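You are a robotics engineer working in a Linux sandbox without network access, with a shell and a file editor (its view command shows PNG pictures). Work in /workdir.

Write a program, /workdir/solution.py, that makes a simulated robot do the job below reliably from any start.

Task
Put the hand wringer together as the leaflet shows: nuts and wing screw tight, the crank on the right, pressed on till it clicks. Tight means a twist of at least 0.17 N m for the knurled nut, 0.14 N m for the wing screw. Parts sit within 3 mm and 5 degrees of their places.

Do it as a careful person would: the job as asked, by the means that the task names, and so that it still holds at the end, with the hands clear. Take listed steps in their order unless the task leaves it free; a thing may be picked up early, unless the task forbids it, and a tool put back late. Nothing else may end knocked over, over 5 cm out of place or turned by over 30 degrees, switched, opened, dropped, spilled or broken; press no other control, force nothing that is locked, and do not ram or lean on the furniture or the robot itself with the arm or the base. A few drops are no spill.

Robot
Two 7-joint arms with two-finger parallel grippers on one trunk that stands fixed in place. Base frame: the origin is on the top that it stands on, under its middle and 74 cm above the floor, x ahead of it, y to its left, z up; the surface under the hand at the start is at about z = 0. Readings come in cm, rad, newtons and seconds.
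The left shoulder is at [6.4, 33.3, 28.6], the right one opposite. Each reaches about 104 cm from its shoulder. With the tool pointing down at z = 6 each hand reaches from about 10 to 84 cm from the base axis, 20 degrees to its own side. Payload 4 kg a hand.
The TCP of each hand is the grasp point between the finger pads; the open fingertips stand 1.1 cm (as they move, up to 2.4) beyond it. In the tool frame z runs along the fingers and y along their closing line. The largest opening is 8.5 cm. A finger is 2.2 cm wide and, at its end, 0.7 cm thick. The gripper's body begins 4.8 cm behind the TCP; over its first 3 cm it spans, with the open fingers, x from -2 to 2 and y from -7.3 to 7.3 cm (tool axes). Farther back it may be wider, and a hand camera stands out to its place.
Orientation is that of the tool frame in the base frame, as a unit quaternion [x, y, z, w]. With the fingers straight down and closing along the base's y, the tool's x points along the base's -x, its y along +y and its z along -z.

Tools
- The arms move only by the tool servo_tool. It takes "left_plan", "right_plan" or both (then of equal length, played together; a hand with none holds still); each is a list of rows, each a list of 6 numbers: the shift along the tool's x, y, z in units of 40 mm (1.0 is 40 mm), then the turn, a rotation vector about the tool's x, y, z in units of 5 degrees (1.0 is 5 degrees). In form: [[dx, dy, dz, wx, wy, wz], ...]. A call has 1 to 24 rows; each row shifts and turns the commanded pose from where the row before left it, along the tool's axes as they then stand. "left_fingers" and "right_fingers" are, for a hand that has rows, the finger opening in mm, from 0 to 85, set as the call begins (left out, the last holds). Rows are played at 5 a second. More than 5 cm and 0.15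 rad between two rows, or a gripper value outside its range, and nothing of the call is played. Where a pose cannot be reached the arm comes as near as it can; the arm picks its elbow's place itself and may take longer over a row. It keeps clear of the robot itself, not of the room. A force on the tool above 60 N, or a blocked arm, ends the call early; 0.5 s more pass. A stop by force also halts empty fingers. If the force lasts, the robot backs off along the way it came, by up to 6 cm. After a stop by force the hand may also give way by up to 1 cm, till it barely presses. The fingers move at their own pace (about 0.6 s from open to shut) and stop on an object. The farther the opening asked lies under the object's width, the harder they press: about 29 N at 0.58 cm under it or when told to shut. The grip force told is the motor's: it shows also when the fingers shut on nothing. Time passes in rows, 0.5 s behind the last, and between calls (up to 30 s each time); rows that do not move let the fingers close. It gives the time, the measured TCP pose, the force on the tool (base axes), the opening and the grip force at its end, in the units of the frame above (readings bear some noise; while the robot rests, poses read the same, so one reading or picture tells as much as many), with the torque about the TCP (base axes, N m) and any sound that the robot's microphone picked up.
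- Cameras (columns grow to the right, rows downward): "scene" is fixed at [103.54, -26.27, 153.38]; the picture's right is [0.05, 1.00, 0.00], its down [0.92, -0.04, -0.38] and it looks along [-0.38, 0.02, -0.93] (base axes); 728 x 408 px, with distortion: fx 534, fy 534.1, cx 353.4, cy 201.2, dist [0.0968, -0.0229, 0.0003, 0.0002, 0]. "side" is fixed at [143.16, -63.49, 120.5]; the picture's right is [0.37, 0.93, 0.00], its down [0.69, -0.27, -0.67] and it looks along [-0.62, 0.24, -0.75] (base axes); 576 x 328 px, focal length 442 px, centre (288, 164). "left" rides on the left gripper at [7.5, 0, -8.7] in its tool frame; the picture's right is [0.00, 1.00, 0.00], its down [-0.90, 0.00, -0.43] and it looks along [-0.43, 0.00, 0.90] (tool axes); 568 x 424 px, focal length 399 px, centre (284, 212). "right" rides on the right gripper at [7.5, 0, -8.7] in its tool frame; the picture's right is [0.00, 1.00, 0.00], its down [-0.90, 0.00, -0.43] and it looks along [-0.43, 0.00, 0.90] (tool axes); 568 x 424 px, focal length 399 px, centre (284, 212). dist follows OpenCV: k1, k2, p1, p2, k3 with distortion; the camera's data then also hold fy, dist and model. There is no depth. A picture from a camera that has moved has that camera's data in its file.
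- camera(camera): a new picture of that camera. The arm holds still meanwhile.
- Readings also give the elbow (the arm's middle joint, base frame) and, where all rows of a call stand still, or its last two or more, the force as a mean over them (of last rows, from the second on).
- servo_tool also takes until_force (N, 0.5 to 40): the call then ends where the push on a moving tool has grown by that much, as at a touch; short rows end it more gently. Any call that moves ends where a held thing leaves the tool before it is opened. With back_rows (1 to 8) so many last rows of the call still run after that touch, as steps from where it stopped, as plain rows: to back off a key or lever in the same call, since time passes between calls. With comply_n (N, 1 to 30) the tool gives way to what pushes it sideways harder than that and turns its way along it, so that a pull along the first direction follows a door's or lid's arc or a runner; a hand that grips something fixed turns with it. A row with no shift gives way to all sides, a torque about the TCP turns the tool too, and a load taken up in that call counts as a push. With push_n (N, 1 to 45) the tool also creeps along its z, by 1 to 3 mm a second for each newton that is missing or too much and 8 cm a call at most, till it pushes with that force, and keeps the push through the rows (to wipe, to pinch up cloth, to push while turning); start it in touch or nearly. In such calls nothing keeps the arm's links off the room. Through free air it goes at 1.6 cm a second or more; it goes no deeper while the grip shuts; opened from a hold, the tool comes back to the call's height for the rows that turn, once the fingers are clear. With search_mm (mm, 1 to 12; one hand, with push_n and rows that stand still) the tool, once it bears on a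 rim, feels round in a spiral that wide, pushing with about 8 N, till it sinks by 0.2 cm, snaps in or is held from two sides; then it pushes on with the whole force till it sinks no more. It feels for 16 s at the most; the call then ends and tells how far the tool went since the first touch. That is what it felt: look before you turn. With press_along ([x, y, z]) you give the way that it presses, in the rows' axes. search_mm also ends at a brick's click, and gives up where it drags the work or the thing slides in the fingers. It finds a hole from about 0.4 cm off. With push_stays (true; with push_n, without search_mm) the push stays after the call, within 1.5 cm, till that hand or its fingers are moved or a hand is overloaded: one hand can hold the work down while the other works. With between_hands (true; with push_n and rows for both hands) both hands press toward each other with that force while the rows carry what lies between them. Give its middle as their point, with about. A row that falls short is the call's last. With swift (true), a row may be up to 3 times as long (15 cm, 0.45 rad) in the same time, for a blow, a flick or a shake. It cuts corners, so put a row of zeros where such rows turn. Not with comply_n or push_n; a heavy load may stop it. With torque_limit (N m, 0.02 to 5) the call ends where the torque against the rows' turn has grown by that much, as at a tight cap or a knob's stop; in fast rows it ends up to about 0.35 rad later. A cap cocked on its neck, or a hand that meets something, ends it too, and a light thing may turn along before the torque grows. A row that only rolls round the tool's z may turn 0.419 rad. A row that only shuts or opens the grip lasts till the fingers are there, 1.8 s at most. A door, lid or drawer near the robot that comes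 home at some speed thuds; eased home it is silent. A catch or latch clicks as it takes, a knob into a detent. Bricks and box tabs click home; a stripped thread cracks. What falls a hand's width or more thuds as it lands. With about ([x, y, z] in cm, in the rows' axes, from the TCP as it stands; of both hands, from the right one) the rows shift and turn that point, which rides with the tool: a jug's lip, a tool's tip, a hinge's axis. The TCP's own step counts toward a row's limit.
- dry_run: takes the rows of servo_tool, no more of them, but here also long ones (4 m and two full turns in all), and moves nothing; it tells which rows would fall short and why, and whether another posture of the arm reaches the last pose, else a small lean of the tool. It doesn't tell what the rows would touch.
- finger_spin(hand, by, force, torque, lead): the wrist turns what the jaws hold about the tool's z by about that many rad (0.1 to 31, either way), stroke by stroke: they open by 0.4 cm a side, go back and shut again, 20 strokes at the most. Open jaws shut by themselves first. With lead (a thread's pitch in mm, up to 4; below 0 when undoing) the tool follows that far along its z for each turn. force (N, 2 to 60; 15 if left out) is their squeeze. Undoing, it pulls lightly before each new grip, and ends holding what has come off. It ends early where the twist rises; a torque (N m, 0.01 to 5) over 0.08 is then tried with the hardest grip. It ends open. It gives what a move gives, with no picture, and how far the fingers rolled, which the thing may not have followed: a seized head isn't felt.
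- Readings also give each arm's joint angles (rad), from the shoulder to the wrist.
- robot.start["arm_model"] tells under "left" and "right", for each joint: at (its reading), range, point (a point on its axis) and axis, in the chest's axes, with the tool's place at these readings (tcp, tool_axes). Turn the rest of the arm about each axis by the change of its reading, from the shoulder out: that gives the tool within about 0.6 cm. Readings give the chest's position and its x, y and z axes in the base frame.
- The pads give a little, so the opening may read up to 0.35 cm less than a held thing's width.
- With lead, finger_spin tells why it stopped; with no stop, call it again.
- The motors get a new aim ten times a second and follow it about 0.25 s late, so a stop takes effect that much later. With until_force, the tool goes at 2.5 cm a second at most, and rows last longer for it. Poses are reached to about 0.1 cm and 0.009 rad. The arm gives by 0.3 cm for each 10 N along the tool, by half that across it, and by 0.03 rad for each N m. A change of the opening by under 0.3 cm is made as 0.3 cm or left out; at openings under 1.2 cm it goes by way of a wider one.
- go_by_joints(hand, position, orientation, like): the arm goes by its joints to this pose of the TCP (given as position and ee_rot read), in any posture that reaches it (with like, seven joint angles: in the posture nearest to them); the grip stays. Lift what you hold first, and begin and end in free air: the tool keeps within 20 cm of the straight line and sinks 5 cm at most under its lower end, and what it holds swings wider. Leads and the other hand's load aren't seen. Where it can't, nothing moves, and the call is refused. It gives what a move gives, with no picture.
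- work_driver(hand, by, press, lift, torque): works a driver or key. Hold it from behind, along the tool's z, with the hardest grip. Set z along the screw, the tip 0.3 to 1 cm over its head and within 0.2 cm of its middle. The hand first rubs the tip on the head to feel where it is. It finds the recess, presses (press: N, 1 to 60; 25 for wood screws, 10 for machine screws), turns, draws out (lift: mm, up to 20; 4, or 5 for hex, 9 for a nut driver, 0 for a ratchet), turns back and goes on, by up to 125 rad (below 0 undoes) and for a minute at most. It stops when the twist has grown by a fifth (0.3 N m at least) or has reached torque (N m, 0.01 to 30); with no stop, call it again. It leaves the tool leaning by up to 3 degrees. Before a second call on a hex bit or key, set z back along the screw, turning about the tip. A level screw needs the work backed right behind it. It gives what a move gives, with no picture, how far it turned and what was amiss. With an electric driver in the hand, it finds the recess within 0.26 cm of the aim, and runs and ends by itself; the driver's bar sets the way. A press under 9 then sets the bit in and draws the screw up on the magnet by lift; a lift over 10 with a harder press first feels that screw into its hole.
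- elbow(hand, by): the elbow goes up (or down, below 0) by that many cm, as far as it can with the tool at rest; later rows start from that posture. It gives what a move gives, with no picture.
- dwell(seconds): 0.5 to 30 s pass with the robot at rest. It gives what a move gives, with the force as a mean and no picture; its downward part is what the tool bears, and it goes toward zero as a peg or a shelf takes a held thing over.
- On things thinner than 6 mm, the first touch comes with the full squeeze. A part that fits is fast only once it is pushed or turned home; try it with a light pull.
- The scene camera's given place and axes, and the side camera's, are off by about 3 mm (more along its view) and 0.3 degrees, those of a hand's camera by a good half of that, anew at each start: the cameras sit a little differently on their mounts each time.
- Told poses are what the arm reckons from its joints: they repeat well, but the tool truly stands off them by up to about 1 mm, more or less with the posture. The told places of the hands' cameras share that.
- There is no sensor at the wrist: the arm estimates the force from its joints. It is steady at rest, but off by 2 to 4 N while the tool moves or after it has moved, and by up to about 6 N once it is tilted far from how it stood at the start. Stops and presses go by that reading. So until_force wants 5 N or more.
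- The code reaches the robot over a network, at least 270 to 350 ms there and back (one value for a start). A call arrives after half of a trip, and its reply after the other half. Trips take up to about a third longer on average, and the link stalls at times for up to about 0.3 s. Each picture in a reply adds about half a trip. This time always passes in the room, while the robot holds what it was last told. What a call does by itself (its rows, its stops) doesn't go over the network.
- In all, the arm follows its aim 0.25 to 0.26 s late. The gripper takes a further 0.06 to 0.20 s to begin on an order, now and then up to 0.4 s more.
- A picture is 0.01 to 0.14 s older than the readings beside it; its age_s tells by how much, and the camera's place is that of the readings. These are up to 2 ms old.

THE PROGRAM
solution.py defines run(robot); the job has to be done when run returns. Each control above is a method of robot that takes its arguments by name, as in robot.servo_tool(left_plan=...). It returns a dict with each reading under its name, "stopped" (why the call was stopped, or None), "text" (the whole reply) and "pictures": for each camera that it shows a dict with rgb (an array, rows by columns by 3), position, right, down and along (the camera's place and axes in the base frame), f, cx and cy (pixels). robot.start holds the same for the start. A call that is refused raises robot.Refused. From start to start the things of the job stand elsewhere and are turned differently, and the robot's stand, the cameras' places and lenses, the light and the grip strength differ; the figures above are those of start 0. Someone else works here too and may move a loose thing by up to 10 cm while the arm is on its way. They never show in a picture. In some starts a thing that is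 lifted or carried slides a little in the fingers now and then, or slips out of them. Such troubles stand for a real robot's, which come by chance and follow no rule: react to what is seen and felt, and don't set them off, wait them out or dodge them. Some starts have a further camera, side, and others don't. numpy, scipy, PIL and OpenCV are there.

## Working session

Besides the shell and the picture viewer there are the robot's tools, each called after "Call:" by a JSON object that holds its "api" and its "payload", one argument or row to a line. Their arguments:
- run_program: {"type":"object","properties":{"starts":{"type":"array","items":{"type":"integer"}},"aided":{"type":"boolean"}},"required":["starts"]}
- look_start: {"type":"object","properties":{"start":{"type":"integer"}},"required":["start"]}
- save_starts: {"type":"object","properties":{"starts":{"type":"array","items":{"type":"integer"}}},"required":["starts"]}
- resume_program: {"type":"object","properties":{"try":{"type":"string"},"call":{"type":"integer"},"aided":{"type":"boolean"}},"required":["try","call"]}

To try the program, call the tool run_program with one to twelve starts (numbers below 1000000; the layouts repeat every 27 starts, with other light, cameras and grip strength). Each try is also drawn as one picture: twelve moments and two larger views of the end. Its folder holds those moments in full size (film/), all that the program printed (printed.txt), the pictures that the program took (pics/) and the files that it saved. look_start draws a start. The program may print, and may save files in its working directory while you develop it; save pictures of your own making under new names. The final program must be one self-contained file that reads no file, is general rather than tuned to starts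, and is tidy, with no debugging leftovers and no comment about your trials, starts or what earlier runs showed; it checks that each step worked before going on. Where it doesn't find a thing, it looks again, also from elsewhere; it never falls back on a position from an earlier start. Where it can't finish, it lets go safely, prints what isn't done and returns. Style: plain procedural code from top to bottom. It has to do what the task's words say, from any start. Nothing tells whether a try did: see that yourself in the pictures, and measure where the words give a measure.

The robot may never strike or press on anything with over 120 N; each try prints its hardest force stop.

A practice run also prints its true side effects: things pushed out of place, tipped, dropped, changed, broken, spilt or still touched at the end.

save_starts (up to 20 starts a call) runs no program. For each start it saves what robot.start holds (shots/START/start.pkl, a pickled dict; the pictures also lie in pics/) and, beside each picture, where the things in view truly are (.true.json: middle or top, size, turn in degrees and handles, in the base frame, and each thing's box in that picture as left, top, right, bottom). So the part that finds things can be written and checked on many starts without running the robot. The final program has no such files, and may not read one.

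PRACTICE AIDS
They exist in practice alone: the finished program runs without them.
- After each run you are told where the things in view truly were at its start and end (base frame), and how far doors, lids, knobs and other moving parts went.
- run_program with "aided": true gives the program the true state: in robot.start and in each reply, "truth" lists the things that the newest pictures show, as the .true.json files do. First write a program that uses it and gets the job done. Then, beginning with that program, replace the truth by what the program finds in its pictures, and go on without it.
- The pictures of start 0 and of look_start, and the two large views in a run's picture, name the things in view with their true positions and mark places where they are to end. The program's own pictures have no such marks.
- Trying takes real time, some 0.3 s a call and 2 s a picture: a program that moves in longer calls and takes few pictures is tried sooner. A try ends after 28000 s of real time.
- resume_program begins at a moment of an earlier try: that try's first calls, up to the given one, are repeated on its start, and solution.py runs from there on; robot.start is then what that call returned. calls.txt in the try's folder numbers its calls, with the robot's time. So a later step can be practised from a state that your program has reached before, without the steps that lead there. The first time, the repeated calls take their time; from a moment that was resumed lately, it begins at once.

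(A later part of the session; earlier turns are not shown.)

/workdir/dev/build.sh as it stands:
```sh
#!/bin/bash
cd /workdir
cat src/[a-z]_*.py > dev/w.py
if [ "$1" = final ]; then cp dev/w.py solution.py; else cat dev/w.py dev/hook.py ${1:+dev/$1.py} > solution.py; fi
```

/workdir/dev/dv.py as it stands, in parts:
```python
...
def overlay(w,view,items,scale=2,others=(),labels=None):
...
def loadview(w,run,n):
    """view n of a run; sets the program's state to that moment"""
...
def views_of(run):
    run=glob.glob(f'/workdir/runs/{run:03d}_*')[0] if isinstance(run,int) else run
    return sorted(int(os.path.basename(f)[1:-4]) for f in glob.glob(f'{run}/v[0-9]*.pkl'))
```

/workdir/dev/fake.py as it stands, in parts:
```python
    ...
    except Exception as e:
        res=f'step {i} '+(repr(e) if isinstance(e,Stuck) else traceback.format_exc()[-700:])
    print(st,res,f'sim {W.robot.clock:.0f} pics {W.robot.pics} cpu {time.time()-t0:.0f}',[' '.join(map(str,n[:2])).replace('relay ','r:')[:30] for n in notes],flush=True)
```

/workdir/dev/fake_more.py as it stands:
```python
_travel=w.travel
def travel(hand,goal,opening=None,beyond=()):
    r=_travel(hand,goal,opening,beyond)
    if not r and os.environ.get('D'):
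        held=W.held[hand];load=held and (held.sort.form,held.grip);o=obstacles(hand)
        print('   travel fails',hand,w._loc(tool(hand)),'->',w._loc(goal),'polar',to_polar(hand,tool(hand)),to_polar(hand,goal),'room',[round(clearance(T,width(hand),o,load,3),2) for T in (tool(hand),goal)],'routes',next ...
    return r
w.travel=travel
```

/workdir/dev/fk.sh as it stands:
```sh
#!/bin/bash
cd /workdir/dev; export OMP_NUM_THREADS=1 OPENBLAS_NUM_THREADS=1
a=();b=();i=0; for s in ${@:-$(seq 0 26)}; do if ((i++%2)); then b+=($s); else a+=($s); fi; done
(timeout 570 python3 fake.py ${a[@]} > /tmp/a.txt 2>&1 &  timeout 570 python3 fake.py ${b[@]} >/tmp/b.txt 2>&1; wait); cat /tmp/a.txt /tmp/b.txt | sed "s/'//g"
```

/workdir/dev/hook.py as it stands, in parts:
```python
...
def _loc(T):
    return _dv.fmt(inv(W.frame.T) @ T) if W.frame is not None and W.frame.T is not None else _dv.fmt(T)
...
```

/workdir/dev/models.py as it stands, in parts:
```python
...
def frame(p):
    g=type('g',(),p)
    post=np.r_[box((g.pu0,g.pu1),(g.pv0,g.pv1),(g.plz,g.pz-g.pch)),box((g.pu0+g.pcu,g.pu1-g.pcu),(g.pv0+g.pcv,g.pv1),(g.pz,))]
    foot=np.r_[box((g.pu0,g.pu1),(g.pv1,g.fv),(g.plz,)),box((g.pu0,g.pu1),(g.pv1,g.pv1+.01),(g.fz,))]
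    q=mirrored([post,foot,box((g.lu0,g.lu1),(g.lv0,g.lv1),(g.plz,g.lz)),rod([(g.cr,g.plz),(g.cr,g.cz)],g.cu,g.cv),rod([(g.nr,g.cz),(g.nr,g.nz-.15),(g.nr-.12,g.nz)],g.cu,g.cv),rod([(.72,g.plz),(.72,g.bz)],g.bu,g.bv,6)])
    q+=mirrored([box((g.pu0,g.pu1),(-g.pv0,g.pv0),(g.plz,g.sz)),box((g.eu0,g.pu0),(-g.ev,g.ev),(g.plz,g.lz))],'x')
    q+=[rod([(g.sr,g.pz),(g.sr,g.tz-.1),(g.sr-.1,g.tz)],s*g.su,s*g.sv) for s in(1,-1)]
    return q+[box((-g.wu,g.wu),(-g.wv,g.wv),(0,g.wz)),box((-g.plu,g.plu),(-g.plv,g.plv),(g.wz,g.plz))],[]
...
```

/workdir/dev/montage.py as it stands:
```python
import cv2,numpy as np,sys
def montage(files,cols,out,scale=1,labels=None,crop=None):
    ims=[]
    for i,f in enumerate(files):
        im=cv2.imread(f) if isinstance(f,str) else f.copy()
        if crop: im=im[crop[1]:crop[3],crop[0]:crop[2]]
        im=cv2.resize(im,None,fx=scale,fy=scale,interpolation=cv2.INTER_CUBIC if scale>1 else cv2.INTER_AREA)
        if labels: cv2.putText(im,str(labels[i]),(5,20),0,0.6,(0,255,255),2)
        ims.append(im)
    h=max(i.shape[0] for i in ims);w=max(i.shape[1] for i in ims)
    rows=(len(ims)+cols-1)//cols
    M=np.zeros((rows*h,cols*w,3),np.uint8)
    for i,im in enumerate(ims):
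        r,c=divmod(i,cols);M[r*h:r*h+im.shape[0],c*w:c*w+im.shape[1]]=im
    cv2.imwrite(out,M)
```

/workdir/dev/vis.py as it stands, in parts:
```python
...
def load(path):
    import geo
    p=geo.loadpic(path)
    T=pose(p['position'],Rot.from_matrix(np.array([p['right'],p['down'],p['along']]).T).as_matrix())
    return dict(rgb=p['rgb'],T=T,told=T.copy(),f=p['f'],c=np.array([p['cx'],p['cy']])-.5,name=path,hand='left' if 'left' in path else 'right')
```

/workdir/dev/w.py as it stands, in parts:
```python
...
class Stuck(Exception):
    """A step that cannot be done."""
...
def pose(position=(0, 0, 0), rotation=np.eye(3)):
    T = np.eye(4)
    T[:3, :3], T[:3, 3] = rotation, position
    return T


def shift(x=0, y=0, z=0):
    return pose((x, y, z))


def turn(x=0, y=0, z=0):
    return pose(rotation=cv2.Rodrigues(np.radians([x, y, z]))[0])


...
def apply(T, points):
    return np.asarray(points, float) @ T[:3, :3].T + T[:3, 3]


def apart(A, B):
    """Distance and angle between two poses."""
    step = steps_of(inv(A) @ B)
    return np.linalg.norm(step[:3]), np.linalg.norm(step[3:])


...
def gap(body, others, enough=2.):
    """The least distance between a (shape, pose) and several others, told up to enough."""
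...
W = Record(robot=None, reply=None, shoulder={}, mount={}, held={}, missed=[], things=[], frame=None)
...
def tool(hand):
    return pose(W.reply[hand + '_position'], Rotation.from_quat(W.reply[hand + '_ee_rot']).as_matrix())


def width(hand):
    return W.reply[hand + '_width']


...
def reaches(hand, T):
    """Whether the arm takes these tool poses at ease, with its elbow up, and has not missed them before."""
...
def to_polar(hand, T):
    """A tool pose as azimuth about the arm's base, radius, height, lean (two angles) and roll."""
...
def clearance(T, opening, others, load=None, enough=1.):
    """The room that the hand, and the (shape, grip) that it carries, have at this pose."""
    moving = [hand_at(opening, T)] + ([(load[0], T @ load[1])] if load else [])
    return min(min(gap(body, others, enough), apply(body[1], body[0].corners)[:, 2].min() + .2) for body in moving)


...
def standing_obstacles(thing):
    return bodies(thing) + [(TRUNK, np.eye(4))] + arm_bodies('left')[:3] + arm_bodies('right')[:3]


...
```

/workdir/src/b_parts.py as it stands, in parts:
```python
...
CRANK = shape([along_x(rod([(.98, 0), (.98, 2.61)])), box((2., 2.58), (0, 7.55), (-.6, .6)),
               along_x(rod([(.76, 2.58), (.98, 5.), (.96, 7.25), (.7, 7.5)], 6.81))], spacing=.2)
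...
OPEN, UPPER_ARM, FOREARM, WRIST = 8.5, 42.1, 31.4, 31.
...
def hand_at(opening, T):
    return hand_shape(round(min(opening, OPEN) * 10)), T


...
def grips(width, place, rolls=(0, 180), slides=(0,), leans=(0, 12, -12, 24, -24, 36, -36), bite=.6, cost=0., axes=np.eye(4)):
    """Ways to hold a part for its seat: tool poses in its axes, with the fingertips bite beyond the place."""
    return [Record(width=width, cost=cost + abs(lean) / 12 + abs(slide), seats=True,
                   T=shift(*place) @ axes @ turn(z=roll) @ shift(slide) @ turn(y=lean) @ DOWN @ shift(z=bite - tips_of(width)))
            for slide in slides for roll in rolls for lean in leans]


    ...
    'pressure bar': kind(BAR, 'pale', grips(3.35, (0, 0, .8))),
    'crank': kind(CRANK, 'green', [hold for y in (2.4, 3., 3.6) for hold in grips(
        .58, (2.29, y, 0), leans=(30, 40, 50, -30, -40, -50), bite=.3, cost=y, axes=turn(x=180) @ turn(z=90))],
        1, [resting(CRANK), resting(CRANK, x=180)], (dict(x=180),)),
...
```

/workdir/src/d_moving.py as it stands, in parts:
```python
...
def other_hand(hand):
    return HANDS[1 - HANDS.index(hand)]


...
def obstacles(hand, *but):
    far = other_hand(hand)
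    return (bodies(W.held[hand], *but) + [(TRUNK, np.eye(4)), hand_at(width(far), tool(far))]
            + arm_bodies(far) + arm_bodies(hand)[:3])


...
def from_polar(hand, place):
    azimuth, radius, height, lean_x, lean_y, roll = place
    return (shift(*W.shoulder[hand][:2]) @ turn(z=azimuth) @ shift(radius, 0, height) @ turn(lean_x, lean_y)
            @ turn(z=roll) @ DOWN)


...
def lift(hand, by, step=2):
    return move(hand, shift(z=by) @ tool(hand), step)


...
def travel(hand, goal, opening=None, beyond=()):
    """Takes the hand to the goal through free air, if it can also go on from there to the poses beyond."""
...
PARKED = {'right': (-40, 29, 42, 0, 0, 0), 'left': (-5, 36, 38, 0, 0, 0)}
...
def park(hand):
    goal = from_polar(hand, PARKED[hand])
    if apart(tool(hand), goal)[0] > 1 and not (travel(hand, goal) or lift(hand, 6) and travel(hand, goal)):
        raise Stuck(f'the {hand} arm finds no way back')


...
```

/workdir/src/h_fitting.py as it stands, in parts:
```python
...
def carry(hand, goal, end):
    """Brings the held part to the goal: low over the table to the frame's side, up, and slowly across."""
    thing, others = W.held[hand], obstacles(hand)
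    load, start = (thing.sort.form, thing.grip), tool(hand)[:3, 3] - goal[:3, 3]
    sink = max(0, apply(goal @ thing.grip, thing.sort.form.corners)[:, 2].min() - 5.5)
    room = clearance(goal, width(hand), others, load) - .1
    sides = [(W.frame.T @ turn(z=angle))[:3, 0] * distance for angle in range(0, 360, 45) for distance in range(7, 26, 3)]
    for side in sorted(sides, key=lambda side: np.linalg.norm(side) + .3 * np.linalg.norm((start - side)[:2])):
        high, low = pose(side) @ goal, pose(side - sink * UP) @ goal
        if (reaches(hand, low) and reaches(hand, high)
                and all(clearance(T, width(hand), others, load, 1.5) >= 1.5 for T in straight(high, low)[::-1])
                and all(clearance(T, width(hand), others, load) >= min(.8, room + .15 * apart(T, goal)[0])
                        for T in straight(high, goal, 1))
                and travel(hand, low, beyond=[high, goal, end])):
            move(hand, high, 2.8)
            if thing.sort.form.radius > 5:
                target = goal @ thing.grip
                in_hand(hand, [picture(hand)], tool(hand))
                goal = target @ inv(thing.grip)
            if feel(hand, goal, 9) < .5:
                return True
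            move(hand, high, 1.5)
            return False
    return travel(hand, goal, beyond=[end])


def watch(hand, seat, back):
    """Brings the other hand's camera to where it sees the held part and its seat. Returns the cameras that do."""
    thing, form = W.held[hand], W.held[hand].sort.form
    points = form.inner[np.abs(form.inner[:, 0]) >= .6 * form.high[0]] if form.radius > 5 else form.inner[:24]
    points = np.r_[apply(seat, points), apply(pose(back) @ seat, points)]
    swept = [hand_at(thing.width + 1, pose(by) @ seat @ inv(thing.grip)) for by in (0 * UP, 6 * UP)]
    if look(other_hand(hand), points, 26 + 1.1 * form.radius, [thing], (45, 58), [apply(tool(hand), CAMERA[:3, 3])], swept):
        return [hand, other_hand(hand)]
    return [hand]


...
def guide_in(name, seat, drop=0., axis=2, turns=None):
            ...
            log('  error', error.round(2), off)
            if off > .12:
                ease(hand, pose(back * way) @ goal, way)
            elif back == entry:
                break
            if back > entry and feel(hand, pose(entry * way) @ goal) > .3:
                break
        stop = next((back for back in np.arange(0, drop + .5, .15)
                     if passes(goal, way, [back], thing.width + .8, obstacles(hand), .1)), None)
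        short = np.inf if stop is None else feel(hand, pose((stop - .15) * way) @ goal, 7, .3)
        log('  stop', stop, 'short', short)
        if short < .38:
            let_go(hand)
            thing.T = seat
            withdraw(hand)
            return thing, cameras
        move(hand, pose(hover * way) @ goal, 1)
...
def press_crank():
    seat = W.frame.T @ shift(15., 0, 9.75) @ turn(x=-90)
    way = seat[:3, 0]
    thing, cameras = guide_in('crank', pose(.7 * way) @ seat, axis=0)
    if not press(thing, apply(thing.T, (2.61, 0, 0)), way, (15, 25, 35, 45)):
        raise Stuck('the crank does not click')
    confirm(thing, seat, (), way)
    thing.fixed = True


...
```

```bash
cd /workdir/dev && cat > t10.py <<'E'
import sys; sys.argv=['x','20']
exec(open('fake.py').read())
th=next(t for t in W.things if t.name=='crank')
others=standing_obstacles(th)
for y in (2.4,2.8,3.4,4.2):
  print('y',y)
  for phi in (0,10,20,30,45):
    row=[]
    for lam in (-15,0,10,20,30):
        seat = W.frame.T @ shift(15.5, 0, 9.75) @ turn(x=-90-phi);way=seat[:3,0]
        hs=grips(.58,(2.29,y,0),leans=(lam,-lam),bite=.4,axes=turn(x=180)@turn(z=90))
        hs=[h for h in hs if (h.T[1,2]*lam>=-1e-9)]
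        h=max(hs,key=lambda h:(seat@h.T)[2,0]);T=seat@h.T
        row.append(f"el{np.degrees(np.arcsin(-T[2,2])):4.0f} {clearance(T,1.38,others):5.2f} own {gap(hand_at(1.38,T),[(CRANK,seat)]):5.2f} {'RL'[0] if reaches('right',T) else '-'}{'L' if reaches('left',T) else '-'}")
    print(' phi',phi,' | '.join(row))
E
python3 t10.py 2>&1 | cut -c1-220
```

```text
20 step 17 Stuck('the crank cannot be taken up') sim 884 pics 95 cpu 18 ['r:pressure block']
y 2.4
 phi 0 el -15 -6.77 own  0.37 -- | el   0 -0.03 own  0.33 -- | el  10  0.29 own  0.28 -- | el  20  0.24 own  0.18 -- | el  30 -0.04 own  0.01 -L
 phi 10 el  -5 -0.67 own  0.37 -- | el  10  0.62 own  0.33 -- | el  20  0.48 own  0.28 -- | el  30  0.14 own  0.18 -L | el  40 -0.22 own  0.01 -L
 phi 20 el   5  0.47 own  0.37 -- | el  20  0.81 own  0.33 -- | el  30  0.38 own  0.28 -L | el  40  0.03 own  0.18 -L | el  50 -0.27 own  0.01 -L
 phi 30 el  15  0.85 own  0.37 -- | el  30  0.68 own  0.33 -L | el  40  0.31 own  0.28 -L | el  50 -0.11 own  0.18 -L | el  60 -0.53 own  0.01 -L
 phi 45 el  30  0.86 own  0.37 -L | el  45  0.38 own  0.33 -L | el  55 -0.07 own  0.28 -L | el  65 -0.53 own  0.18 -L | el  75 -1.12 own  0.01 -L
y 2.8
 phi 0 el -15 -7.17 own  0.41 -- | el   0 -0.43 own  0.41 -- | el  10  0.24 own  0.41 -- | el  20  0.23 own  0.41 -- | el  30 -0.04 own  0.35 -L
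 phi 10 el  -5 -1.05 own  0.41 -- | el  10  0.40 own  0.41 -- | el  20  0.51 own  0.41 -- | el  30  0.21 own  0.41 -L | el  40 -0.18 own  0.35 -L
 phi 20 el   5  0.12 own  0.41 -- | el  20  0.92 own  0.41 -- | el  30  0.47 own  0.41 -L | el  40  0.08 own  0.41 -L | el  50 -0.23 own  0.35 -L
 phi 30 el  15  0.88 own  0.41 -- | el  30  0.74 own  0.41 -L | el  40  0.44 own  0.41 -L | el  50  0.03 own  0.41 -L | el  60 -0.47 own  0.35 -L
 phi 45 el  30  0.94 own  0.41 -L | el  45  0.50 own  0.41 -L | el  55  0.08 own  0.41 -L | el  65 -0.32 own  0.41 -L | el  75 -0.96 own  0.35 -L
y 3.4
 phi 0 el -15 -7.77 own  0.41 -- | el   0 -1.03 own  0.41 -- | el  10 -0.14 own  0.41 -- | el  20  0.20 own  0.41 -- | el  30 -0.11 own  0.41 -L
 phi 10 el  -5 -1.33 own  0.41 -- | el  10 -0.16 own  0.41 -- | el  20  0.49 own  0.41 -- | el  30  0.27 own  0.41 -L | el  40 -0.05 own  0.41 -L
 phi 20 el   5 -0.41 own  0.41 -- | el  20  0.57 own  0.41 -- | el  30  0.60 own  0.41 -L | el  40  0.28 own  0.41 -L | el  50 -0.16 own  0.41 -L
 phi 30 el  15  0.41 own  0.41 -- | el  30  0.94 own  0.41 -L | el  40  0.58 own  0.41 -L | el  50  0.15 own  0.41 -L | el  60 -0.23 own  0.41 -L
 phi 45 el  30  0.94 own  0.41 -L | el  45  0.82 own  0.41 -L | el  55  0.43 own  0.41 -L | el  65 -0.07 own  0.41 -L | el  75 -0.66 own  0.41 -L
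y 4.2
 phi 0 el -15 -8.57 own  0.41 -- | el   0 -1.33 own  0.41 -- | el  10 -0.85 own  0.41 -- | el  20 -0.04 own  0.41 -- | el  30 -0.11 own  0.41 -L
 phi 10 el  -5 -2.12 own  0.41 -- | el  10 -0.80 own  0.41 -- | el  20 -0.16 own  0.41 -- | el  30  0.31 own  0.41 -L | el  40  0.02 own  0.41 -L
 phi 20 el   5 -0.68 own  0.41 -- | el  20 -0.08 own  0.41 -- | el  30  0.45 own  0.41 -L | el  40  0.43 own  0.41 -L | el  50  0.02 own  0.41 -L
 phi 30 el  15  0.09 own  0.41 -- | el  30  0.62 own  0.41 -L | el  40  0.71 own  0.41 -L | el  50  0.38 own  0.41 -L | el  60 -0.04 own  0.41 -L
 phi 45 el  30  0.94 own  0.41 -L | el  45  0.94 own  0.41 -L | el  55  0.80 own  0.41 -L | el  65  0.33 own  0.41 -L | el  75 -0.26 own  0.41 -L
```

```bash
cd /workdir/dev && cat > t11.py <<'E'
from dv import *
import w
from w import *
w.log=lambda *a:0
out=[]
for run,ns in (('016_start20',(425,436,442)),('015_start20',None)):
    r='/workdir/runs/'+run
    if ns is None: ns=[n for n in views_of(r) if n>330 and pickle.load(open(f'{r}/v{n:03d}.pkl','rb'))['camera']=='left'][-1:]
    for n in ns:
        v=loadview(w,r,n);b=v.bodies;v.bodies=[]
        out.append(overlay(w,v,[hand_at(width('right'),tool('right'))],1.6))
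montage(out,2,'/workdir/v/a.png')
E
python3 t11.py
```

```text
(no output)
```

View /workdir/v/a.png

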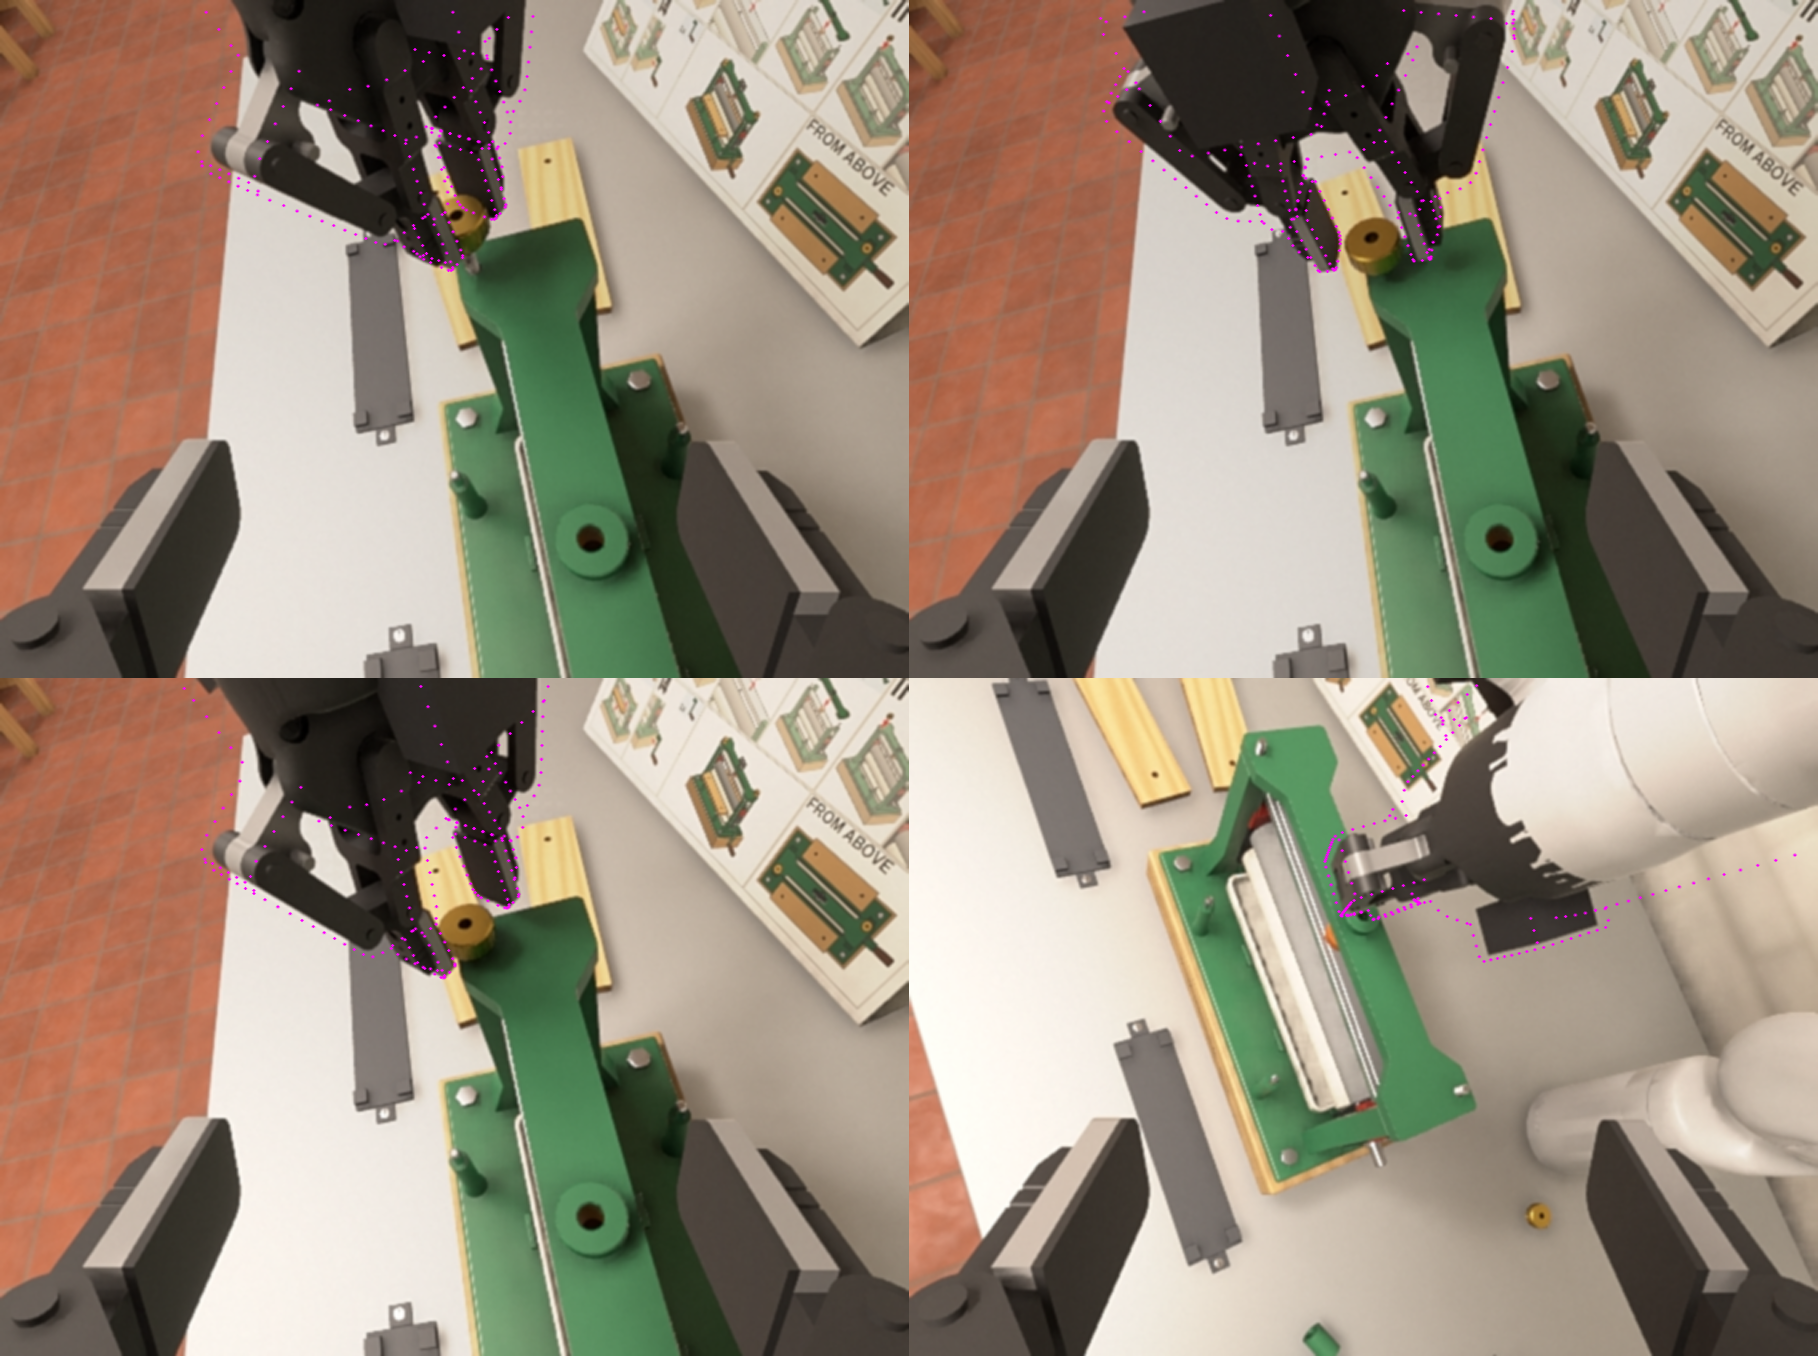

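```bash
cd /workdir && python3 - <<'E'
p='src/b_parts.py';s=open(p).read()
s=s.replace("""[hold for y in (2.4, 3., 3.6) for hold in grips(
        .58, (2.29, y, 0), leans=(30, 40, 50, -30, -40, -50), bite=.3, cost=y, axes=turn(x=180) @ turn(z=90))],""","""[hold for y in (3., 3.8) for hold in grips(
        .58, (2.29, y, 0), leans=(0, 14, -14, 22, -22), bite=.35, cost=y / 3, axes=turn(x=180) @ turn(z=90))],""")
open(p,'w').write(s)
p='src/h_fitting.py';s=open(p).read()
s=s.replace("pose(.7 * way) @ seat, axis=0)","pose(.7 * way) @ seat @ turn(x=-16), axis=0)")
open(p,'w').write(s)
E
dev/build.sh x_a && dev/fk.sh
```

```text
0 step 17 * form.radius, [thing], (45, 58), [apply(tool(hand), CAMERA[:3, 3])], swept):
       ~~~~^^^^^^^^^^^^^^^^^^^^^^^^^^^^^^^^^^^^^^^^^^^^^^^^^^^^^^^^^^^^^^^^^^^^^^^^^^^^^^^^^^^^^^^^^^^^^^^^^^^^^^^^^^^^^^^^
  File "/workdir/dev/w.py", line 808, in look
    middle, others, far = (points.min(0) + points.max(0)) / 2, obstacles(hand) + list(keep_off), other_hand(hand)
                           ~~~~~~~~~~^^^
    return umr_minimum(a, axis, None, out, keepdims, initial, where)
ValueError: zero-size array to reduction operation minimum which has no identity
 sim 920 pics 97 cpu 16 [r:bearing block]
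2 step 17 * form.radius, [thing], (45, 58), [apply(tool(hand), CAMERA[:3, 3])], swept):
       ~~~~^^^^^^^^^^^^^^^^^^^^^^^^^^^^^^^^^^^^^^^^^^^^^^^^^^^^^^^^^^^^^^^^^^^^^^^^^^^^^^^^^^^^^^^^^^^^^^^^^^^^^^^^^^^^^^^^
  File "/workdir/dev/w.py", line 808, in look
    middle, others, far = (points.min(0) + points.max(0)) / 2, obstacles(hand) + list(keep_off), other_hand(hand)
                           ~~~~~~~~~~^^^
    return umr_minimum(a, axis, None, out, keepdims, initial, where)
ValueError: zero-size array to reduction operation minimum which has no identity
 sim 901 pics 97 cpu 15 [r:pressure block]
4 step 17 * form.radius, [thing], (45, 58), [apply(tool(hand), CAMERA[:3, 3])], swept):
       ~~~~^^^^^^^^^^^^^^^^^^^^^^^^^^^^^^^^^^^^^^^^^^^^^^^^^^^^^^^^^^^^^^^^^^^^^^^^^^^^^^^^^^^^^^^^^^^^^^^^^^^^^^^^^^^^^^^^
  File "/workdir/dev/w.py", line 808, in look
    middle, others, far = (points.min(0) + points.max(0)) / 2, obstacles(hand) + list(keep_off), other_hand(hand)
                           ~~~~~~~~~~^^^
    return umr_minimum(a, axis, None, out, keepdims, initial, where)
ValueError: zero-size array to reduction operation minimum which has no identity
 sim 908 pics 97 cpu 15 [r:bearing block]
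6 step 17 * form.radius, [thing], (45, 58), [apply(tool(hand), CAMERA[:3, 3])], swept):
       ~~~~^^^^^^^^^^^^^^^^^^^^^^^^^^^^^^^^^^^^^^^^^^^^^^^^^^^^^^^^^^^^^^^^^^^^^^^^^^^^^^^^^^^^^^^^^^^^^^^^^^^^^^^^^^^^^^^^
  File "/workdir/dev/w.py", line 808, in look
    middle, others, far = (points.min(0) + points.max(0)) / 2, obstacles(hand) + list(keep_off), other_hand(hand)
                           ~~~~~~~~~~^^^
    return umr_minimum(a, axis, None, out, keepdims, initial, where)
ValueError: zero-size array to reduction operation minimum which has no identity
 sim 923 pics 97 cpu 15 [r:pressure block]
8 step 17 * form.radius, [thing], (45, 58), [apply(tool(hand), CAMERA[:3, 3])], swept):
       ~~~~^^^^^^^^^^^^^^^^^^^^^^^^^^^^^^^^^^^^^^^^^^^^^^^^^^^^^^^^^^^^^^^^^^^^^^^^^^^^^^^^^^^^^^^^^^^^^^^^^^^^^^^^^^^^^^^^
  File "/workdir/dev/w.py", line 808, in look
    middle, others, far = (points.min(0) + points.max(0)) / 2, obstacles(hand) + list(keep_off), other_hand(hand)
                           ~~~~~~~~~~^^^
    return umr_minimum(a, axis, None, out, keepdims, initial, where)
ValueError: zero-size array to reduction operation minimum which has no identity
 sim 883 pics 95 cpu 14 []
10 step 17 * form.radius, [thing], (45, 58), [apply(tool(hand), CAMERA[:3, 3])], swept):
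       ~~~~^^^^^^^^^^^^^^^^^^^^^^^^^^^^^^^^^^^^^^^^^^^^^^^^^^^^^^^^^^^^^^^^^^^^^^^^^^^^^^^^^^^^^^^^^^^^^^^^^^^^^^^^^^^^^^^^
  File "/workdir/dev/w.py", line 808, in look
    middle, others, far = (points.min(0) + points.max(0)) / 2, obstacles(hand) + list(keep_off), other_hand(hand)
                           ~~~~~~~~~~^^^
    return umr_minimum(a, axis, None, out, keepdims, initial, where)
ValueError: zero-size array to reduction operation minimum which has no identity
 sim 936 pics 97 cpu 13 [r:pressure block]
12 step 17 * form.radius, [thing], (45, 58), [apply(tool(hand), CAMERA[:3, 3])], swept):
       ~~~~^^^^^^^^^^^^^^^^^^^^^^^^^^^^^^^^^^^^^^^^^^^^^^^^^^^^^^^^^^^^^^^^^^^^^^^^^^^^^^^^^^^^^^^^^^^^^^^^^^^^^^^^^^^^^^^^
  File "/workdir/dev/w.py", line 808, in look
    middle, others, far = (points.min(0) + points.max(0)) / 2, obstacles(hand) + list(keep_off), other_hand(hand)
                           ~~~~~~~~~~^^^
    return umr_minimum(a, axis, None, out, keepdims, initial, where)
ValueError: zero-size array to reduction operation minimum which has no identity
 sim 903 pics 97 cpu 15 [r:pressure block]
14 step 17 * form.radius, [thing], (45, 58), [apply(tool(hand), CAMERA[:3, 3])], swept):
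       ~~~~^^^^^^^^^^^^^^^^^^^^^^^^^^^^^^^^^^^^^^^^^^^^^^^^^^^^^^^^^^^^^^^^^^^^^^^^^^^^^^^^^^^^^^^^^^^^^^^^^^^^^^^^^^^^^^^^
  File "/workdir/dev/w.py", line 808, in look
    middle, others, far = (points.min(0) + points.max(0)) / 2, obstacles(hand) + list(keep_off), other_hand(hand)
                           ~~~~~~~~~~^^^
    return umr_minimum(a, axis, None, out, keepdims, initial, where)
ValueError: zero-size array to reduction operation minimum which has no identity
 sim 974 pics 98 cpu 31 [r:bearing block, r:pressure block]
16 step 17 * form.radius, [thing], (45, 58), [apply(tool(hand), CAMERA[:3, 3])], swept):
       ~~~~^^^^^^^^^^^^^^^^^^^^^^^^^^^^^^^^^^^^^^^^^^^^^^^^^^^^^^^^^^^^^^^^^^^^^^^^^^^^^^^^^^^^^^^^^^^^^^^^^^^^^^^^^^^^^^^^
  File "/workdir/dev/w.py", line 808, in look
    middle, others, far = (points.min(0) + points.max(0)) / 2, obstacles(hand) + list(keep_off), other_hand(hand)
                           ~~~~~~~~~~^^^
    return umr_minimum(a, axis, None, out, keepdims, initial, where)
ValueError: zero-size array to reduction operation minimum which has no identity
 sim 949 pics 99 cpu 14 [r:bearing block, r:pressure block]
18 step 12 Stuck(the left arm finds no way back) sim 672 pics 70 cpu 14 [r:pressure block]
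20 step 17 * form.radius, [thing], (45, 58), [apply(tool(hand), CAMERA[:3, 3])], swept):
       ~~~~^^^^^^^^^^^^^^^^^^^^^^^^^^^^^^^^^^^^^^^^^^^^^^^^^^^^^^^^^^^^^^^^^^^^^^^^^^^^^^^^^^^^^^^^^^^^^^^^^^^^^^^^^^^^^^^^
  File "/workdir/dev/w.py", line 808, in look
    middle, others, far = (points.min(0) + points.max(0)) / 2, obstacles(hand) + list(keep_off), other_hand(hand)
                           ~~~~~~~~~~^^^
    return umr_minimum(a, axis, None, out, keepdims, initial, where)
ValueError: zero-size array to reduction operation minimum which has no identity
 sim 914 pics 97 cpu 14 [r:pressure block]
22 step 17 * form.radius, [thing], (45, 58), [apply(tool(hand), CAMERA[:3, 3])], swept):
       ~~~~^^^^^^^^^^^^^^^^^^^^^^^^^^^^^^^^^^^^^^^^^^^^^^^^^^^^^^^^^^^^^^^^^^^^^^^^^^^^^^^^^^^^^^^^^^^^^^^^^^^^^^^^^^^^^^^^
  File "/workdir/dev/w.py", line 808, in look
    middle, others, far = (points.min(0) + points.max(0)) / 2, obstacles(hand) + list(keep_off), other_hand(hand)
                           ~~~~~~~~~~^^^
    return umr_minimum(a, axis, None, out, keepdims, initial, where)
ValueError: zero-size array to reduction operation minimum which has no identity
 sim 926 pics 97 cpu 14 [r:pressure block]
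24 step 17 * form.radius, [thing], (45, 58), [apply(tool(hand), CAMERA[:3, 3])], swept):
       ~~~~^^^^^^^^^^^^^^^^^^^^^^^^^^^^^^^^^^^^^^^^^^^^^^^^^^^^^^^^^^^^^^^^^^^^^^^^^^^^^^^^^^^^^^^^^^^^^^^^^^^^^^^^^^^^^^^^
  File "/workdir/dev/w.py", line 808, in look
    middle, others, far = (points.min(0) + points.max(0)) / 2, obstacles(hand) + list(keep_off), other_hand(hand)
                           ~~~~~~~~~~^^^
    return umr_minimum(a, axis, None, out, keepdims, initial, where)
ValueError: zero-size array to reduction operation minimum which has no identity
 sim 1010 pics 99 cpu 14 [r:bearing block, r:bearing block]
26 step 17 * form.radius, [thing], (45, 58), [apply(tool(hand), CAMERA[:3, 3])], swept):
       ~~~~^^^^^^^^^^^^^^^^^^^^^^^^^^^^^^^^^^^^^^^^^^^^^^^^^^^^^^^^^^^^^^^^^^^^^^^^^^^^^^^^^^^^^^^^^^^^^^^^^^^^^^^^^^^^^^^^
  File "/workdir/dev/w.py", line 808, in look
    middle, others, far = (points.min(0) + points.max(0)) / 2, obstacles(hand) + list(keep_off), other_hand(hand)
                           ~~~~~~~~~~^^^
    return umr_minimum(a, axis, None, out, keepdims, initial, where)
ValueError: zero-size array to reduction operation minimum which has no identity
 sim 938 pics 95 cpu 15 []
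1 step 17 * form.radius, [thing], (45, 58), [apply(tool(hand), CAMERA[:3, 3])], swept):
       ~~~~^^^^^^^^^^^^^^^^^^^^^^^^^^^^^^^^^^^^^^^^^^^^^^^^^^^^^^^^^^^^^^^^^^^^^^^^^^^^^^^^^^^^^^^^^^^^^^^^^^^^^^^^^^^^^^^^
  File "/workdir/dev/w.py", line 808, in look
    middle, others, far = (points.min(0) + points.max(0)) / 2, obstacles(hand) + list(keep_off), other_hand(hand)
                           ~~~~~~~~~~^^^
    return umr_minimum(a, axis, None, out, keepdims, initial, where)
ValueError: zero-size array to reduction operation minimum which has no identity
 sim 895 pics 95 cpu 17 []
3 step 17 * form.radius, [thing], (45, 58), [apply(tool(hand), CAMERA[:3, 3])], swept):
       ~~~~^^^^^^^^^^^^^^^^^^^^^^^^^^^^^^^^^^^^^^^^^^^^^^^^^^^^^^^^^^^^^^^^^^^^^^^^^^^^^^^^^^^^^^^^^^^^^^^^^^^^^^^^^^^^^^^^
  File "/workdir/dev/w.py", line 808, in look
    middle, others, far = (points.min(0) + points.max(0)) / 2, obstacles(hand) + list(keep_off), other_hand(hand)
                           ~~~~~~~~~~^^^
    return umr_minimum(a, axis, None, out, keepdims, initial, where)
ValueError: zero-size array to reduction operation minimum which has no identity
 sim 930 pics 96 cpu 17 [r:pressure block]
5 step 17 * form.radius, [thing], (45, 58), [apply(tool(hand), CAMERA[:3, 3])], swept):
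       ~~~~^^^^^^^^^^^^^^^^^^^^^^^^^^^^^^^^^^^^^^^^^^^^^^^^^^^^^^^^^^^^^^^^^^^^^^^^^^^^^^^^^^^^^^^^^^^^^^^^^^^^^^^^^^^^^^^^
  File "/workdir/dev/w.py", line 808, in look
    middle, others, far = (points.min(0) + points.max(0)) / 2, obstacles(hand) + list(keep_off), other_hand(hand)
                           ~~~~~~~~~~^^^
    return umr_minimum(a, axis, None, out, keepdims, initial, where)
ValueError: zero-size array to reduction operation minimum which has no identity
 sim 930 pics 97 cpu 15 [r:bearing block]
7 step 17 * form.radius, [thing], (45, 58), [apply(tool(hand), CAMERA[:3, 3])], swept):
       ~~~~^^^^^^^^^^^^^^^^^^^^^^^^^^^^^^^^^^^^^^^^^^^^^^^^^^^^^^^^^^^^^^^^^^^^^^^^^^^^^^^^^^^^^^^^^^^^^^^^^^^^^^^^^^^^^^^^
  File "/workdir/dev/w.py", line 808, in look
    middle, others, far = (points.min(0) + points.max(0)) / 2, obstacles(hand) + list(keep_off), other_hand(hand)
                           ~~~~~~~~~~^^^
    return umr_minimum(a, axis, None, out, keepdims, initial, where)
ValueError: zero-size array to reduction operation minimum which has no identity
 sim 944 pics 97 cpu 15 [r:pressure block]
9 step 12 Stuck(the left arm finds no way back) sim 634 pics 68 cpu 14 []
11 step 17 * form.radius, [thing], (45, 58), [apply(tool(hand), CAMERA[:3, 3])], swept):
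       ~~~~^^^^^^^^^^^^^^^^^^^^^^^^^^^^^^^^^^^^^^^^^^^^^^^^^^^^^^^^^^^^^^^^^^^^^^^^^^^^^^^^^^^^^^^^^^^^^^^^^^^^^^^^^^^^^^^^
  File "/workdir/dev/w.py", line 808, in look
    middle, others, far = (points.min(0) + points.max(0)) / 2, obstacles(hand) + list(keep_off), other_hand(hand)
                           ~~~~~~~~~~^^^
    return umr_minimum(a, axis, None, out, keepdims, initial, where)
ValueError: zero-size array to reduction operation minimum which has no identity
 sim 943 pics 97 cpu 17 [r:bearing block]
13 step 17 * form.radius, [thing], (45, 58), [apply(tool(hand), CAMERA[:3, 3])], swept):
       ~~~~^^^^^^^^^^^^^^^^^^^^^^^^^^^^^^^^^^^^^^^^^^^^^^^^^^^^^^^^^^^^^^^^^^^^^^^^^^^^^^^^^^^^^^^^^^^^^^^^^^^^^^^^^^^^^^^^
  File "/workdir/dev/w.py", line 808, in look
    middle, others, far = (points.min(0) + points.max(0)) / 2, obstacles(hand) + list(keep_off), other_hand(hand)
                           ~~~~~~~~~~^^^
    return umr_minimum(a, axis, None, out, keepdims, initial, where)
ValueError: zero-size array to reduction operation minimum which has no identity
 sim 919 pics 97 cpu 16 [r:pressure block]
15 step 17 * form.radius, [thing], (45, 58), [apply(tool(hand), CAMERA[:3, 3])], swept):
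       ~~~~^^^^^^^^^^^^^^^^^^^^^^^^^^^^^^^^^^^^^^^^^^^^^^^^^^^^^^^^^^^^^^^^^^^^^^^^^^^^^^^^^^^^^^^^^^^^^^^^^^^^^^^^^^^^^^^^
  File "/workdir/dev/w.py", line 808, in look
    middle, others, far = (points.min(0) + points.max(0)) / 2, obstacles(hand) + list(keep_off), other_hand(hand)
                           ~~~~~~~~~~^^^
    return umr_minimum(a, axis, None, out, keepdims, initial, where)
ValueError: zero-size array to reduction operation minimum which has no identity
 sim 927 pics 97 cpu 15 [r:pressure block]
17 step 17 * form.radius, [thing], (45, 58), [apply(tool(hand), CAMERA[:3, 3])], swept):
       ~~~~^^^^^^^^^^^^^^^^^^^^^^^^^^^^^^^^^^^^^^^^^^^^^^^^^^^^^^^^^^^^^^^^^^^^^^^^^^^^^^^^^^^^^^^^^^^^^^^^^^^^^^^^^^^^^^^^
  File "/workdir/dev/w.py", line 808, in look
    middle, others, far = (points.min(0) + points.max(0)) / 2, obstacles(hand) + list(keep_off), other_hand(hand)
                           ~~~~~~~~~~^^^
    return umr_minimum(a, axis, None, out, keepdims, initial, where)
ValueError: zero-size array to reduction operation minimum which has no identity
 sim 944 pics 97 cpu 13 [r:pressure block]
19 step 17 * form.radius, [thing], (45, 58), [apply(tool(hand), CAMERA[:3, 3])], swept):
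       ~~~~^^^^^^^^^^^^^^^^^^^^^^^^^^^^^^^^^^^^^^^^^^^^^^^^^^^^^^^^^^^^^^^^^^^^^^^^^^^^^^^^^^^^^^^^^^^^^^^^^^^^^^^^^^^^^^^^
  File "/workdir/dev/w.py", line 808, in look
    middle, others, far = (points.min(0) + points.max(0)) / 2, obstacles(hand) + list(keep_off), other_hand(hand)
                           ~~~~~~~~~~^^^
    return umr_minimum(a, axis, None, out, keepdims, initial, where)
ValueError: zero-size array to reduction operation minimum which has no identity
 sim 1012 pics 123 cpu 14 [r:pressure block, MISHAP the pressure block does]
21 step 17 * form.radius, [thing], (45, 58), [apply(tool(hand), CAMERA[:3, 3])], swept):
       ~~~~^^^^^^^^^^^^^^^^^^^^^^^^^^^^^^^^^^^^^^^^^^^^^^^^^^^^^^^^^^^^^^^^^^^^^^^^^^^^^^^^^^^^^^^^^^^^^^^^^^^^^^^^^^^^^^^^
  File "/workdir/dev/w.py", line 808, in look
    middle, others, far = (points.min(0) + points.max(0)) / 2, obstacles(hand) + list(keep_off), other_hand(hand)
                           ~~~~~~~~~~^^^
    return umr_minimum(a, axis, None, out, keepdims, initial, where)
ValueError: zero-size array to reduction operation minimum which has no identity
 sim 940 pics 97 cpu 14 [r:pressure block]
23 step 17 * form.radius, [thing], (45, 58), [apply(tool(hand), CAMERA[:3, 3])], swept):
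       ~~~~^^^^^^^^^^^^^^^^^^^^^^^^^^^^^^^^^^^^^^^^^^^^^^^^^^^^^^^^^^^^^^^^^^^^^^^^^^^^^^^^^^^^^^^^^^^^^^^^^^^^^^^^^^^^^^^^
  File "/workdir/dev/w.py", line 808, in look
    middle, others, far = (points.min(0) + points.max(0)) / 2, obstacles(hand) + list(keep_off), other_hand(hand)
                           ~~~~~~~~~~^^^
    return umr_minimum(a, axis, None, out, keepdims, initial, where)
ValueError: zero-size array to reduction operation minimum which has no identity
 sim 908 pics 96 cpu 17 [r:pressure block]
25 step 17 * form.radius, [thing], (45, 58), [apply(tool(hand), CAMERA[:3, 3])], swept):
       ~~~~^^^^^^^^^^^^^^^^^^^^^^^^^^^^^^^^^^^^^^^^^^^^^^^^^^^^^^^^^^^^^^^^^^^^^^^^^^^^^^^^^^^^^^^^^^^^^^^^^^^^^^^^^^^^^^^^
  File "/workdir/dev/w.py", line 808, in look
    middle, others, far = (points.min(0) + points.max(0)) / 2, obstacles(hand) + list(keep_off), other_hand(hand)
                           ~~~~~~~~~~^^^
    return umr_minimum(a, axis, None, out, keepdims, initial, where)
ValueError: zero-size array to reduction operation minimum which has no identity
 sim 926 pics 95 cpu 18 []
```

```bash
cd /workdir && python3 - <<'E'
p='src/h_fitting.py';s=open(p).read()
s=s.replace("if form.radius > 5 else form.inner[:24]","if form.radius > 8 else form.inner[:24]")
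s=s.replace("            if thing.sort.form.radius > 5:","            if thing.sort.form.radius > 8:")
open(p,'w').write(s)
p='dev/fake.py';s=open(p).read()
s=s.replace("traceback.format_exc()[-700:]","repr(e)[:90]+str(traceback.extract_tb(e.__traceback__)[-1][1:3])")
open(p,'w').write(s)
E
sed -i 's#cat /tmp/a.txt /tmp/b.txt | sed "s/'"'"'//g"#cat /tmp/a.txt /tmp/b.txt | sed "s/'"'"'//g; s/ block//g; s/pics [0-9]* //" | tr "\\n" "|"#' dev/fk.sh; tail -1 dev/fk.sh
dev/build.sh x_a; cd dev; (V=1 D=1 python3 fake.py 9 | sed -n '/===== 12/,$p' | grep -v "error\|in hand" | cut -c1-260 | head -12 ) & (V=1 D=1 python3 fake.py 19 | sed -n '/===== 5/,/===== 7/p' | grep -v "error\|in hand" | cut -c1-200 | head -24 > /tmp/c.txt); wait; cat /tmp/c.txt
```

```text
(timeout 570 python3 fake.py ${a[@]} > /tmp/a.txt 2>&1 &  timeout 570 python3 fake.py ${b[@]} >/tmp/b.txt 2>&1; wait); cat /tmp/a.txt /tmp/b.txt | sed "s/'//g; s/ block//g; s/pics [0-9]* //" | tr "\n" "|"
===== 12 (-1,)
plan knurled nut left 3.0 [29.24 19.2   2.55] [180. -36.  98.]
  entry 1.2000000000000548 hover 1.5000000000000526 ['left', 'right']
  stop 0.0 short 0.0
   travel fails left [-11.98  -2.52  29.72] [180. -36. 165.] -> [ 41.55 -44.76  38.  ] [-180.    0. -140.] polar [-58.25  83.33  29.72  -1.1  -35.98  -1.75] [-5. 36. 38.  0.  0. -0.] room [np.float64(1.76), 3] routes False False
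   travel fails left [-11.98  -2.52  35.72] [180. -36. 165.] -> [ 41.55 -44.76  38.  ] [-180.    0. -140.] polar [-58.25  83.33  35.72  -1.1  -35.98  -1.75] [-5. 36. 38.  0.  0. -0.] room [np.float64(2.65), 3] routes False False
9 step 12 Stuck('the left arm finds no way back') sim 634 pics 68 cpu 20 []
===== 5 ('pressure block',)
relay pressure block left 1.0 [20.78  5.11  2.82] [180.  12.  74.]
  put down [ 29. -21.   0.] [0. 0. 0.] 7.119291619286993e-15
plan pressure block right 0.0 [ 29.   -21.     2.86] [180.   0. -90.]
  entry 7.400000000000032 hover 10.100000000000023 ['right', 'left']
  stop 1.5 short 0.0
===== 6 ('pressure block',)
plan pressure block left 2.0 [22.47 -0.41  2.71] [180.  24.  77.]
  entry 7.400000000000032 hover 10.100000000000023 ['left', 'right']
  stop None short inf
  stop None short inf
  stop None short inf
  stop None short inf
  stop None short inf
  stop None short inf
MISHAP the pressure block does not go in
  put down [ 29. -21.   0.] [0. 0. 0.] 7.105427357601002e-15
plan pressure block right 0.0 [ 29.   -21.     2.86] [180.   0. -90.]
  entry 7.400000000000032 hover 10.100000000000023 ['right', 'left']
  stop 1.5 short 7.105427357601002e-15
===== 7 ('spring',)
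```

```bash
cd /workdir && python3 - <<'E'
p='src/h_fitting.py';s=open(p).read()
s=s.replace("thing.width + .8, obstacles(hand), .1)), None)","thing.width + .8, standing_obstacles(thing), .1)), None)")
open(p,'w').write(s)
p='src/d_moving.py';s=open(p).read()
s=s.replace('''    goal = from_polar(hand, PARKED[hand])
    if apart(tool(hand), goal)[0] > 1 and not (travel(hand, goal) or lift(hand, 6) and travel(hand, goal)):
        raise Stuck(f'the {hand} arm finds no way back')
''','''    """Takes an arm out of the way; if the other one hems it in, that one first."""
    for rise in (0, 4, 6):
        for which in (hand, other_hand(hand)):
            goal = from_polar(which, PARKED[which])
            if apart(tool(which), goal)[0] < 1 or (not rise or lift(which, rise)) and travel(which, goal):
                if which == hand:
                    return
    raise Stuck(f'the {hand} arm finds no way back')
''')
open(p,'w').write(s)
E
dev/build.sh x_a && dev/fk.sh
```

```text
0 ok sim 968 cpu 16 [r:bearing]|2 ok sim 949 cpu 15 [r:pressure]|4 ok sim 953 cpu 17 [r:bearing]|6 ok sim 971 cpu 16 [r:pressure]|8 ok sim 931 cpu 16 []|10 ok sim 984 cpu 16 [r:pressure]|12 ok sim 951 cpu 17 [r:pressure]|14 ok sim 1019 cpu 35 [r:bearing, r:pressure]|16 ok sim 997 cpu 17 [r:bearing, r:pressure]|18 step 12 Stuck(the left arm finds no way back) sim 677 cpu 18 [r:pressure]|20 ok sim 962 cpu 15 [r:pressure]|22 ok sim 974 cpu 15 [r:pressure]|24 ok sim 1058 cpu 16 [r:bearing, r:bearing]|26 ok sim 986 cpu 17 []|1 ok sim 943 cpu 17 []|3 ok sim 978 cpu 17 [r:pressure]|5 ok sim 978 cpu 16 [r:bearing]|7 ok sim 989 cpu 16 [r:pressure]|9 step 12 Stuck(the left arm finds no way back) sim 639 cpu 19 []|11 ok sim 991 cpu 20 [r:bearing]|13 ok sim 964 cpu 19 [r:pressure]|15 ok sim 975 cpu 17 [r:pressure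]|17 ok sim 992 cpu 15 [r:pressure]|19 ok sim 979 cpu 15 [r:pressure]|21 ok sim 988 cpu 15 [r:pressure]|23 ok sim 956 cpu 17 [r:pressure]|25 ok sim 974 cpu 20 []|
```

```bash
cd /workdir/dev && cat > t10.py <<'E'
import sys; sys.argv=['x','9']
exec(open('fake.py').read())
print(w._loc(tool('left')),w._loc(tool('right')))
hand='left';goal=from_polar(hand,PARKED[hand]);a,b=to_polar(hand,tool(hand)),to_polar(hand,goal)
for s in np.linspace(0,1,9):
    T=from_polar(hand,a+(b-a)*s);print(round(clearance(T,width(hand),obstacles(hand),enough=3),1),np.linalg.norm(apply(T,(0,0,-WRIST))-W.shoulder[hand]).round(1),end=' | ')
E
python3 t10.py
```

```text
9 step 12 Stuck('the left arm finds no way back') sim 639 pics 68 cpu 19 []
[-11.98  -2.52  39.72] [180. -36. 165.] [ -2.05 -13.21  43.31] [141.33  47.26 -92.45]
2.8 74.5 | -2.8 71.7 | -3.8 69.0 | -4.5 66.5 | -4.4 64.0 | -1.9 61.5 | 3 59.0 | 3 56.6 | 3 54.1 | 
```

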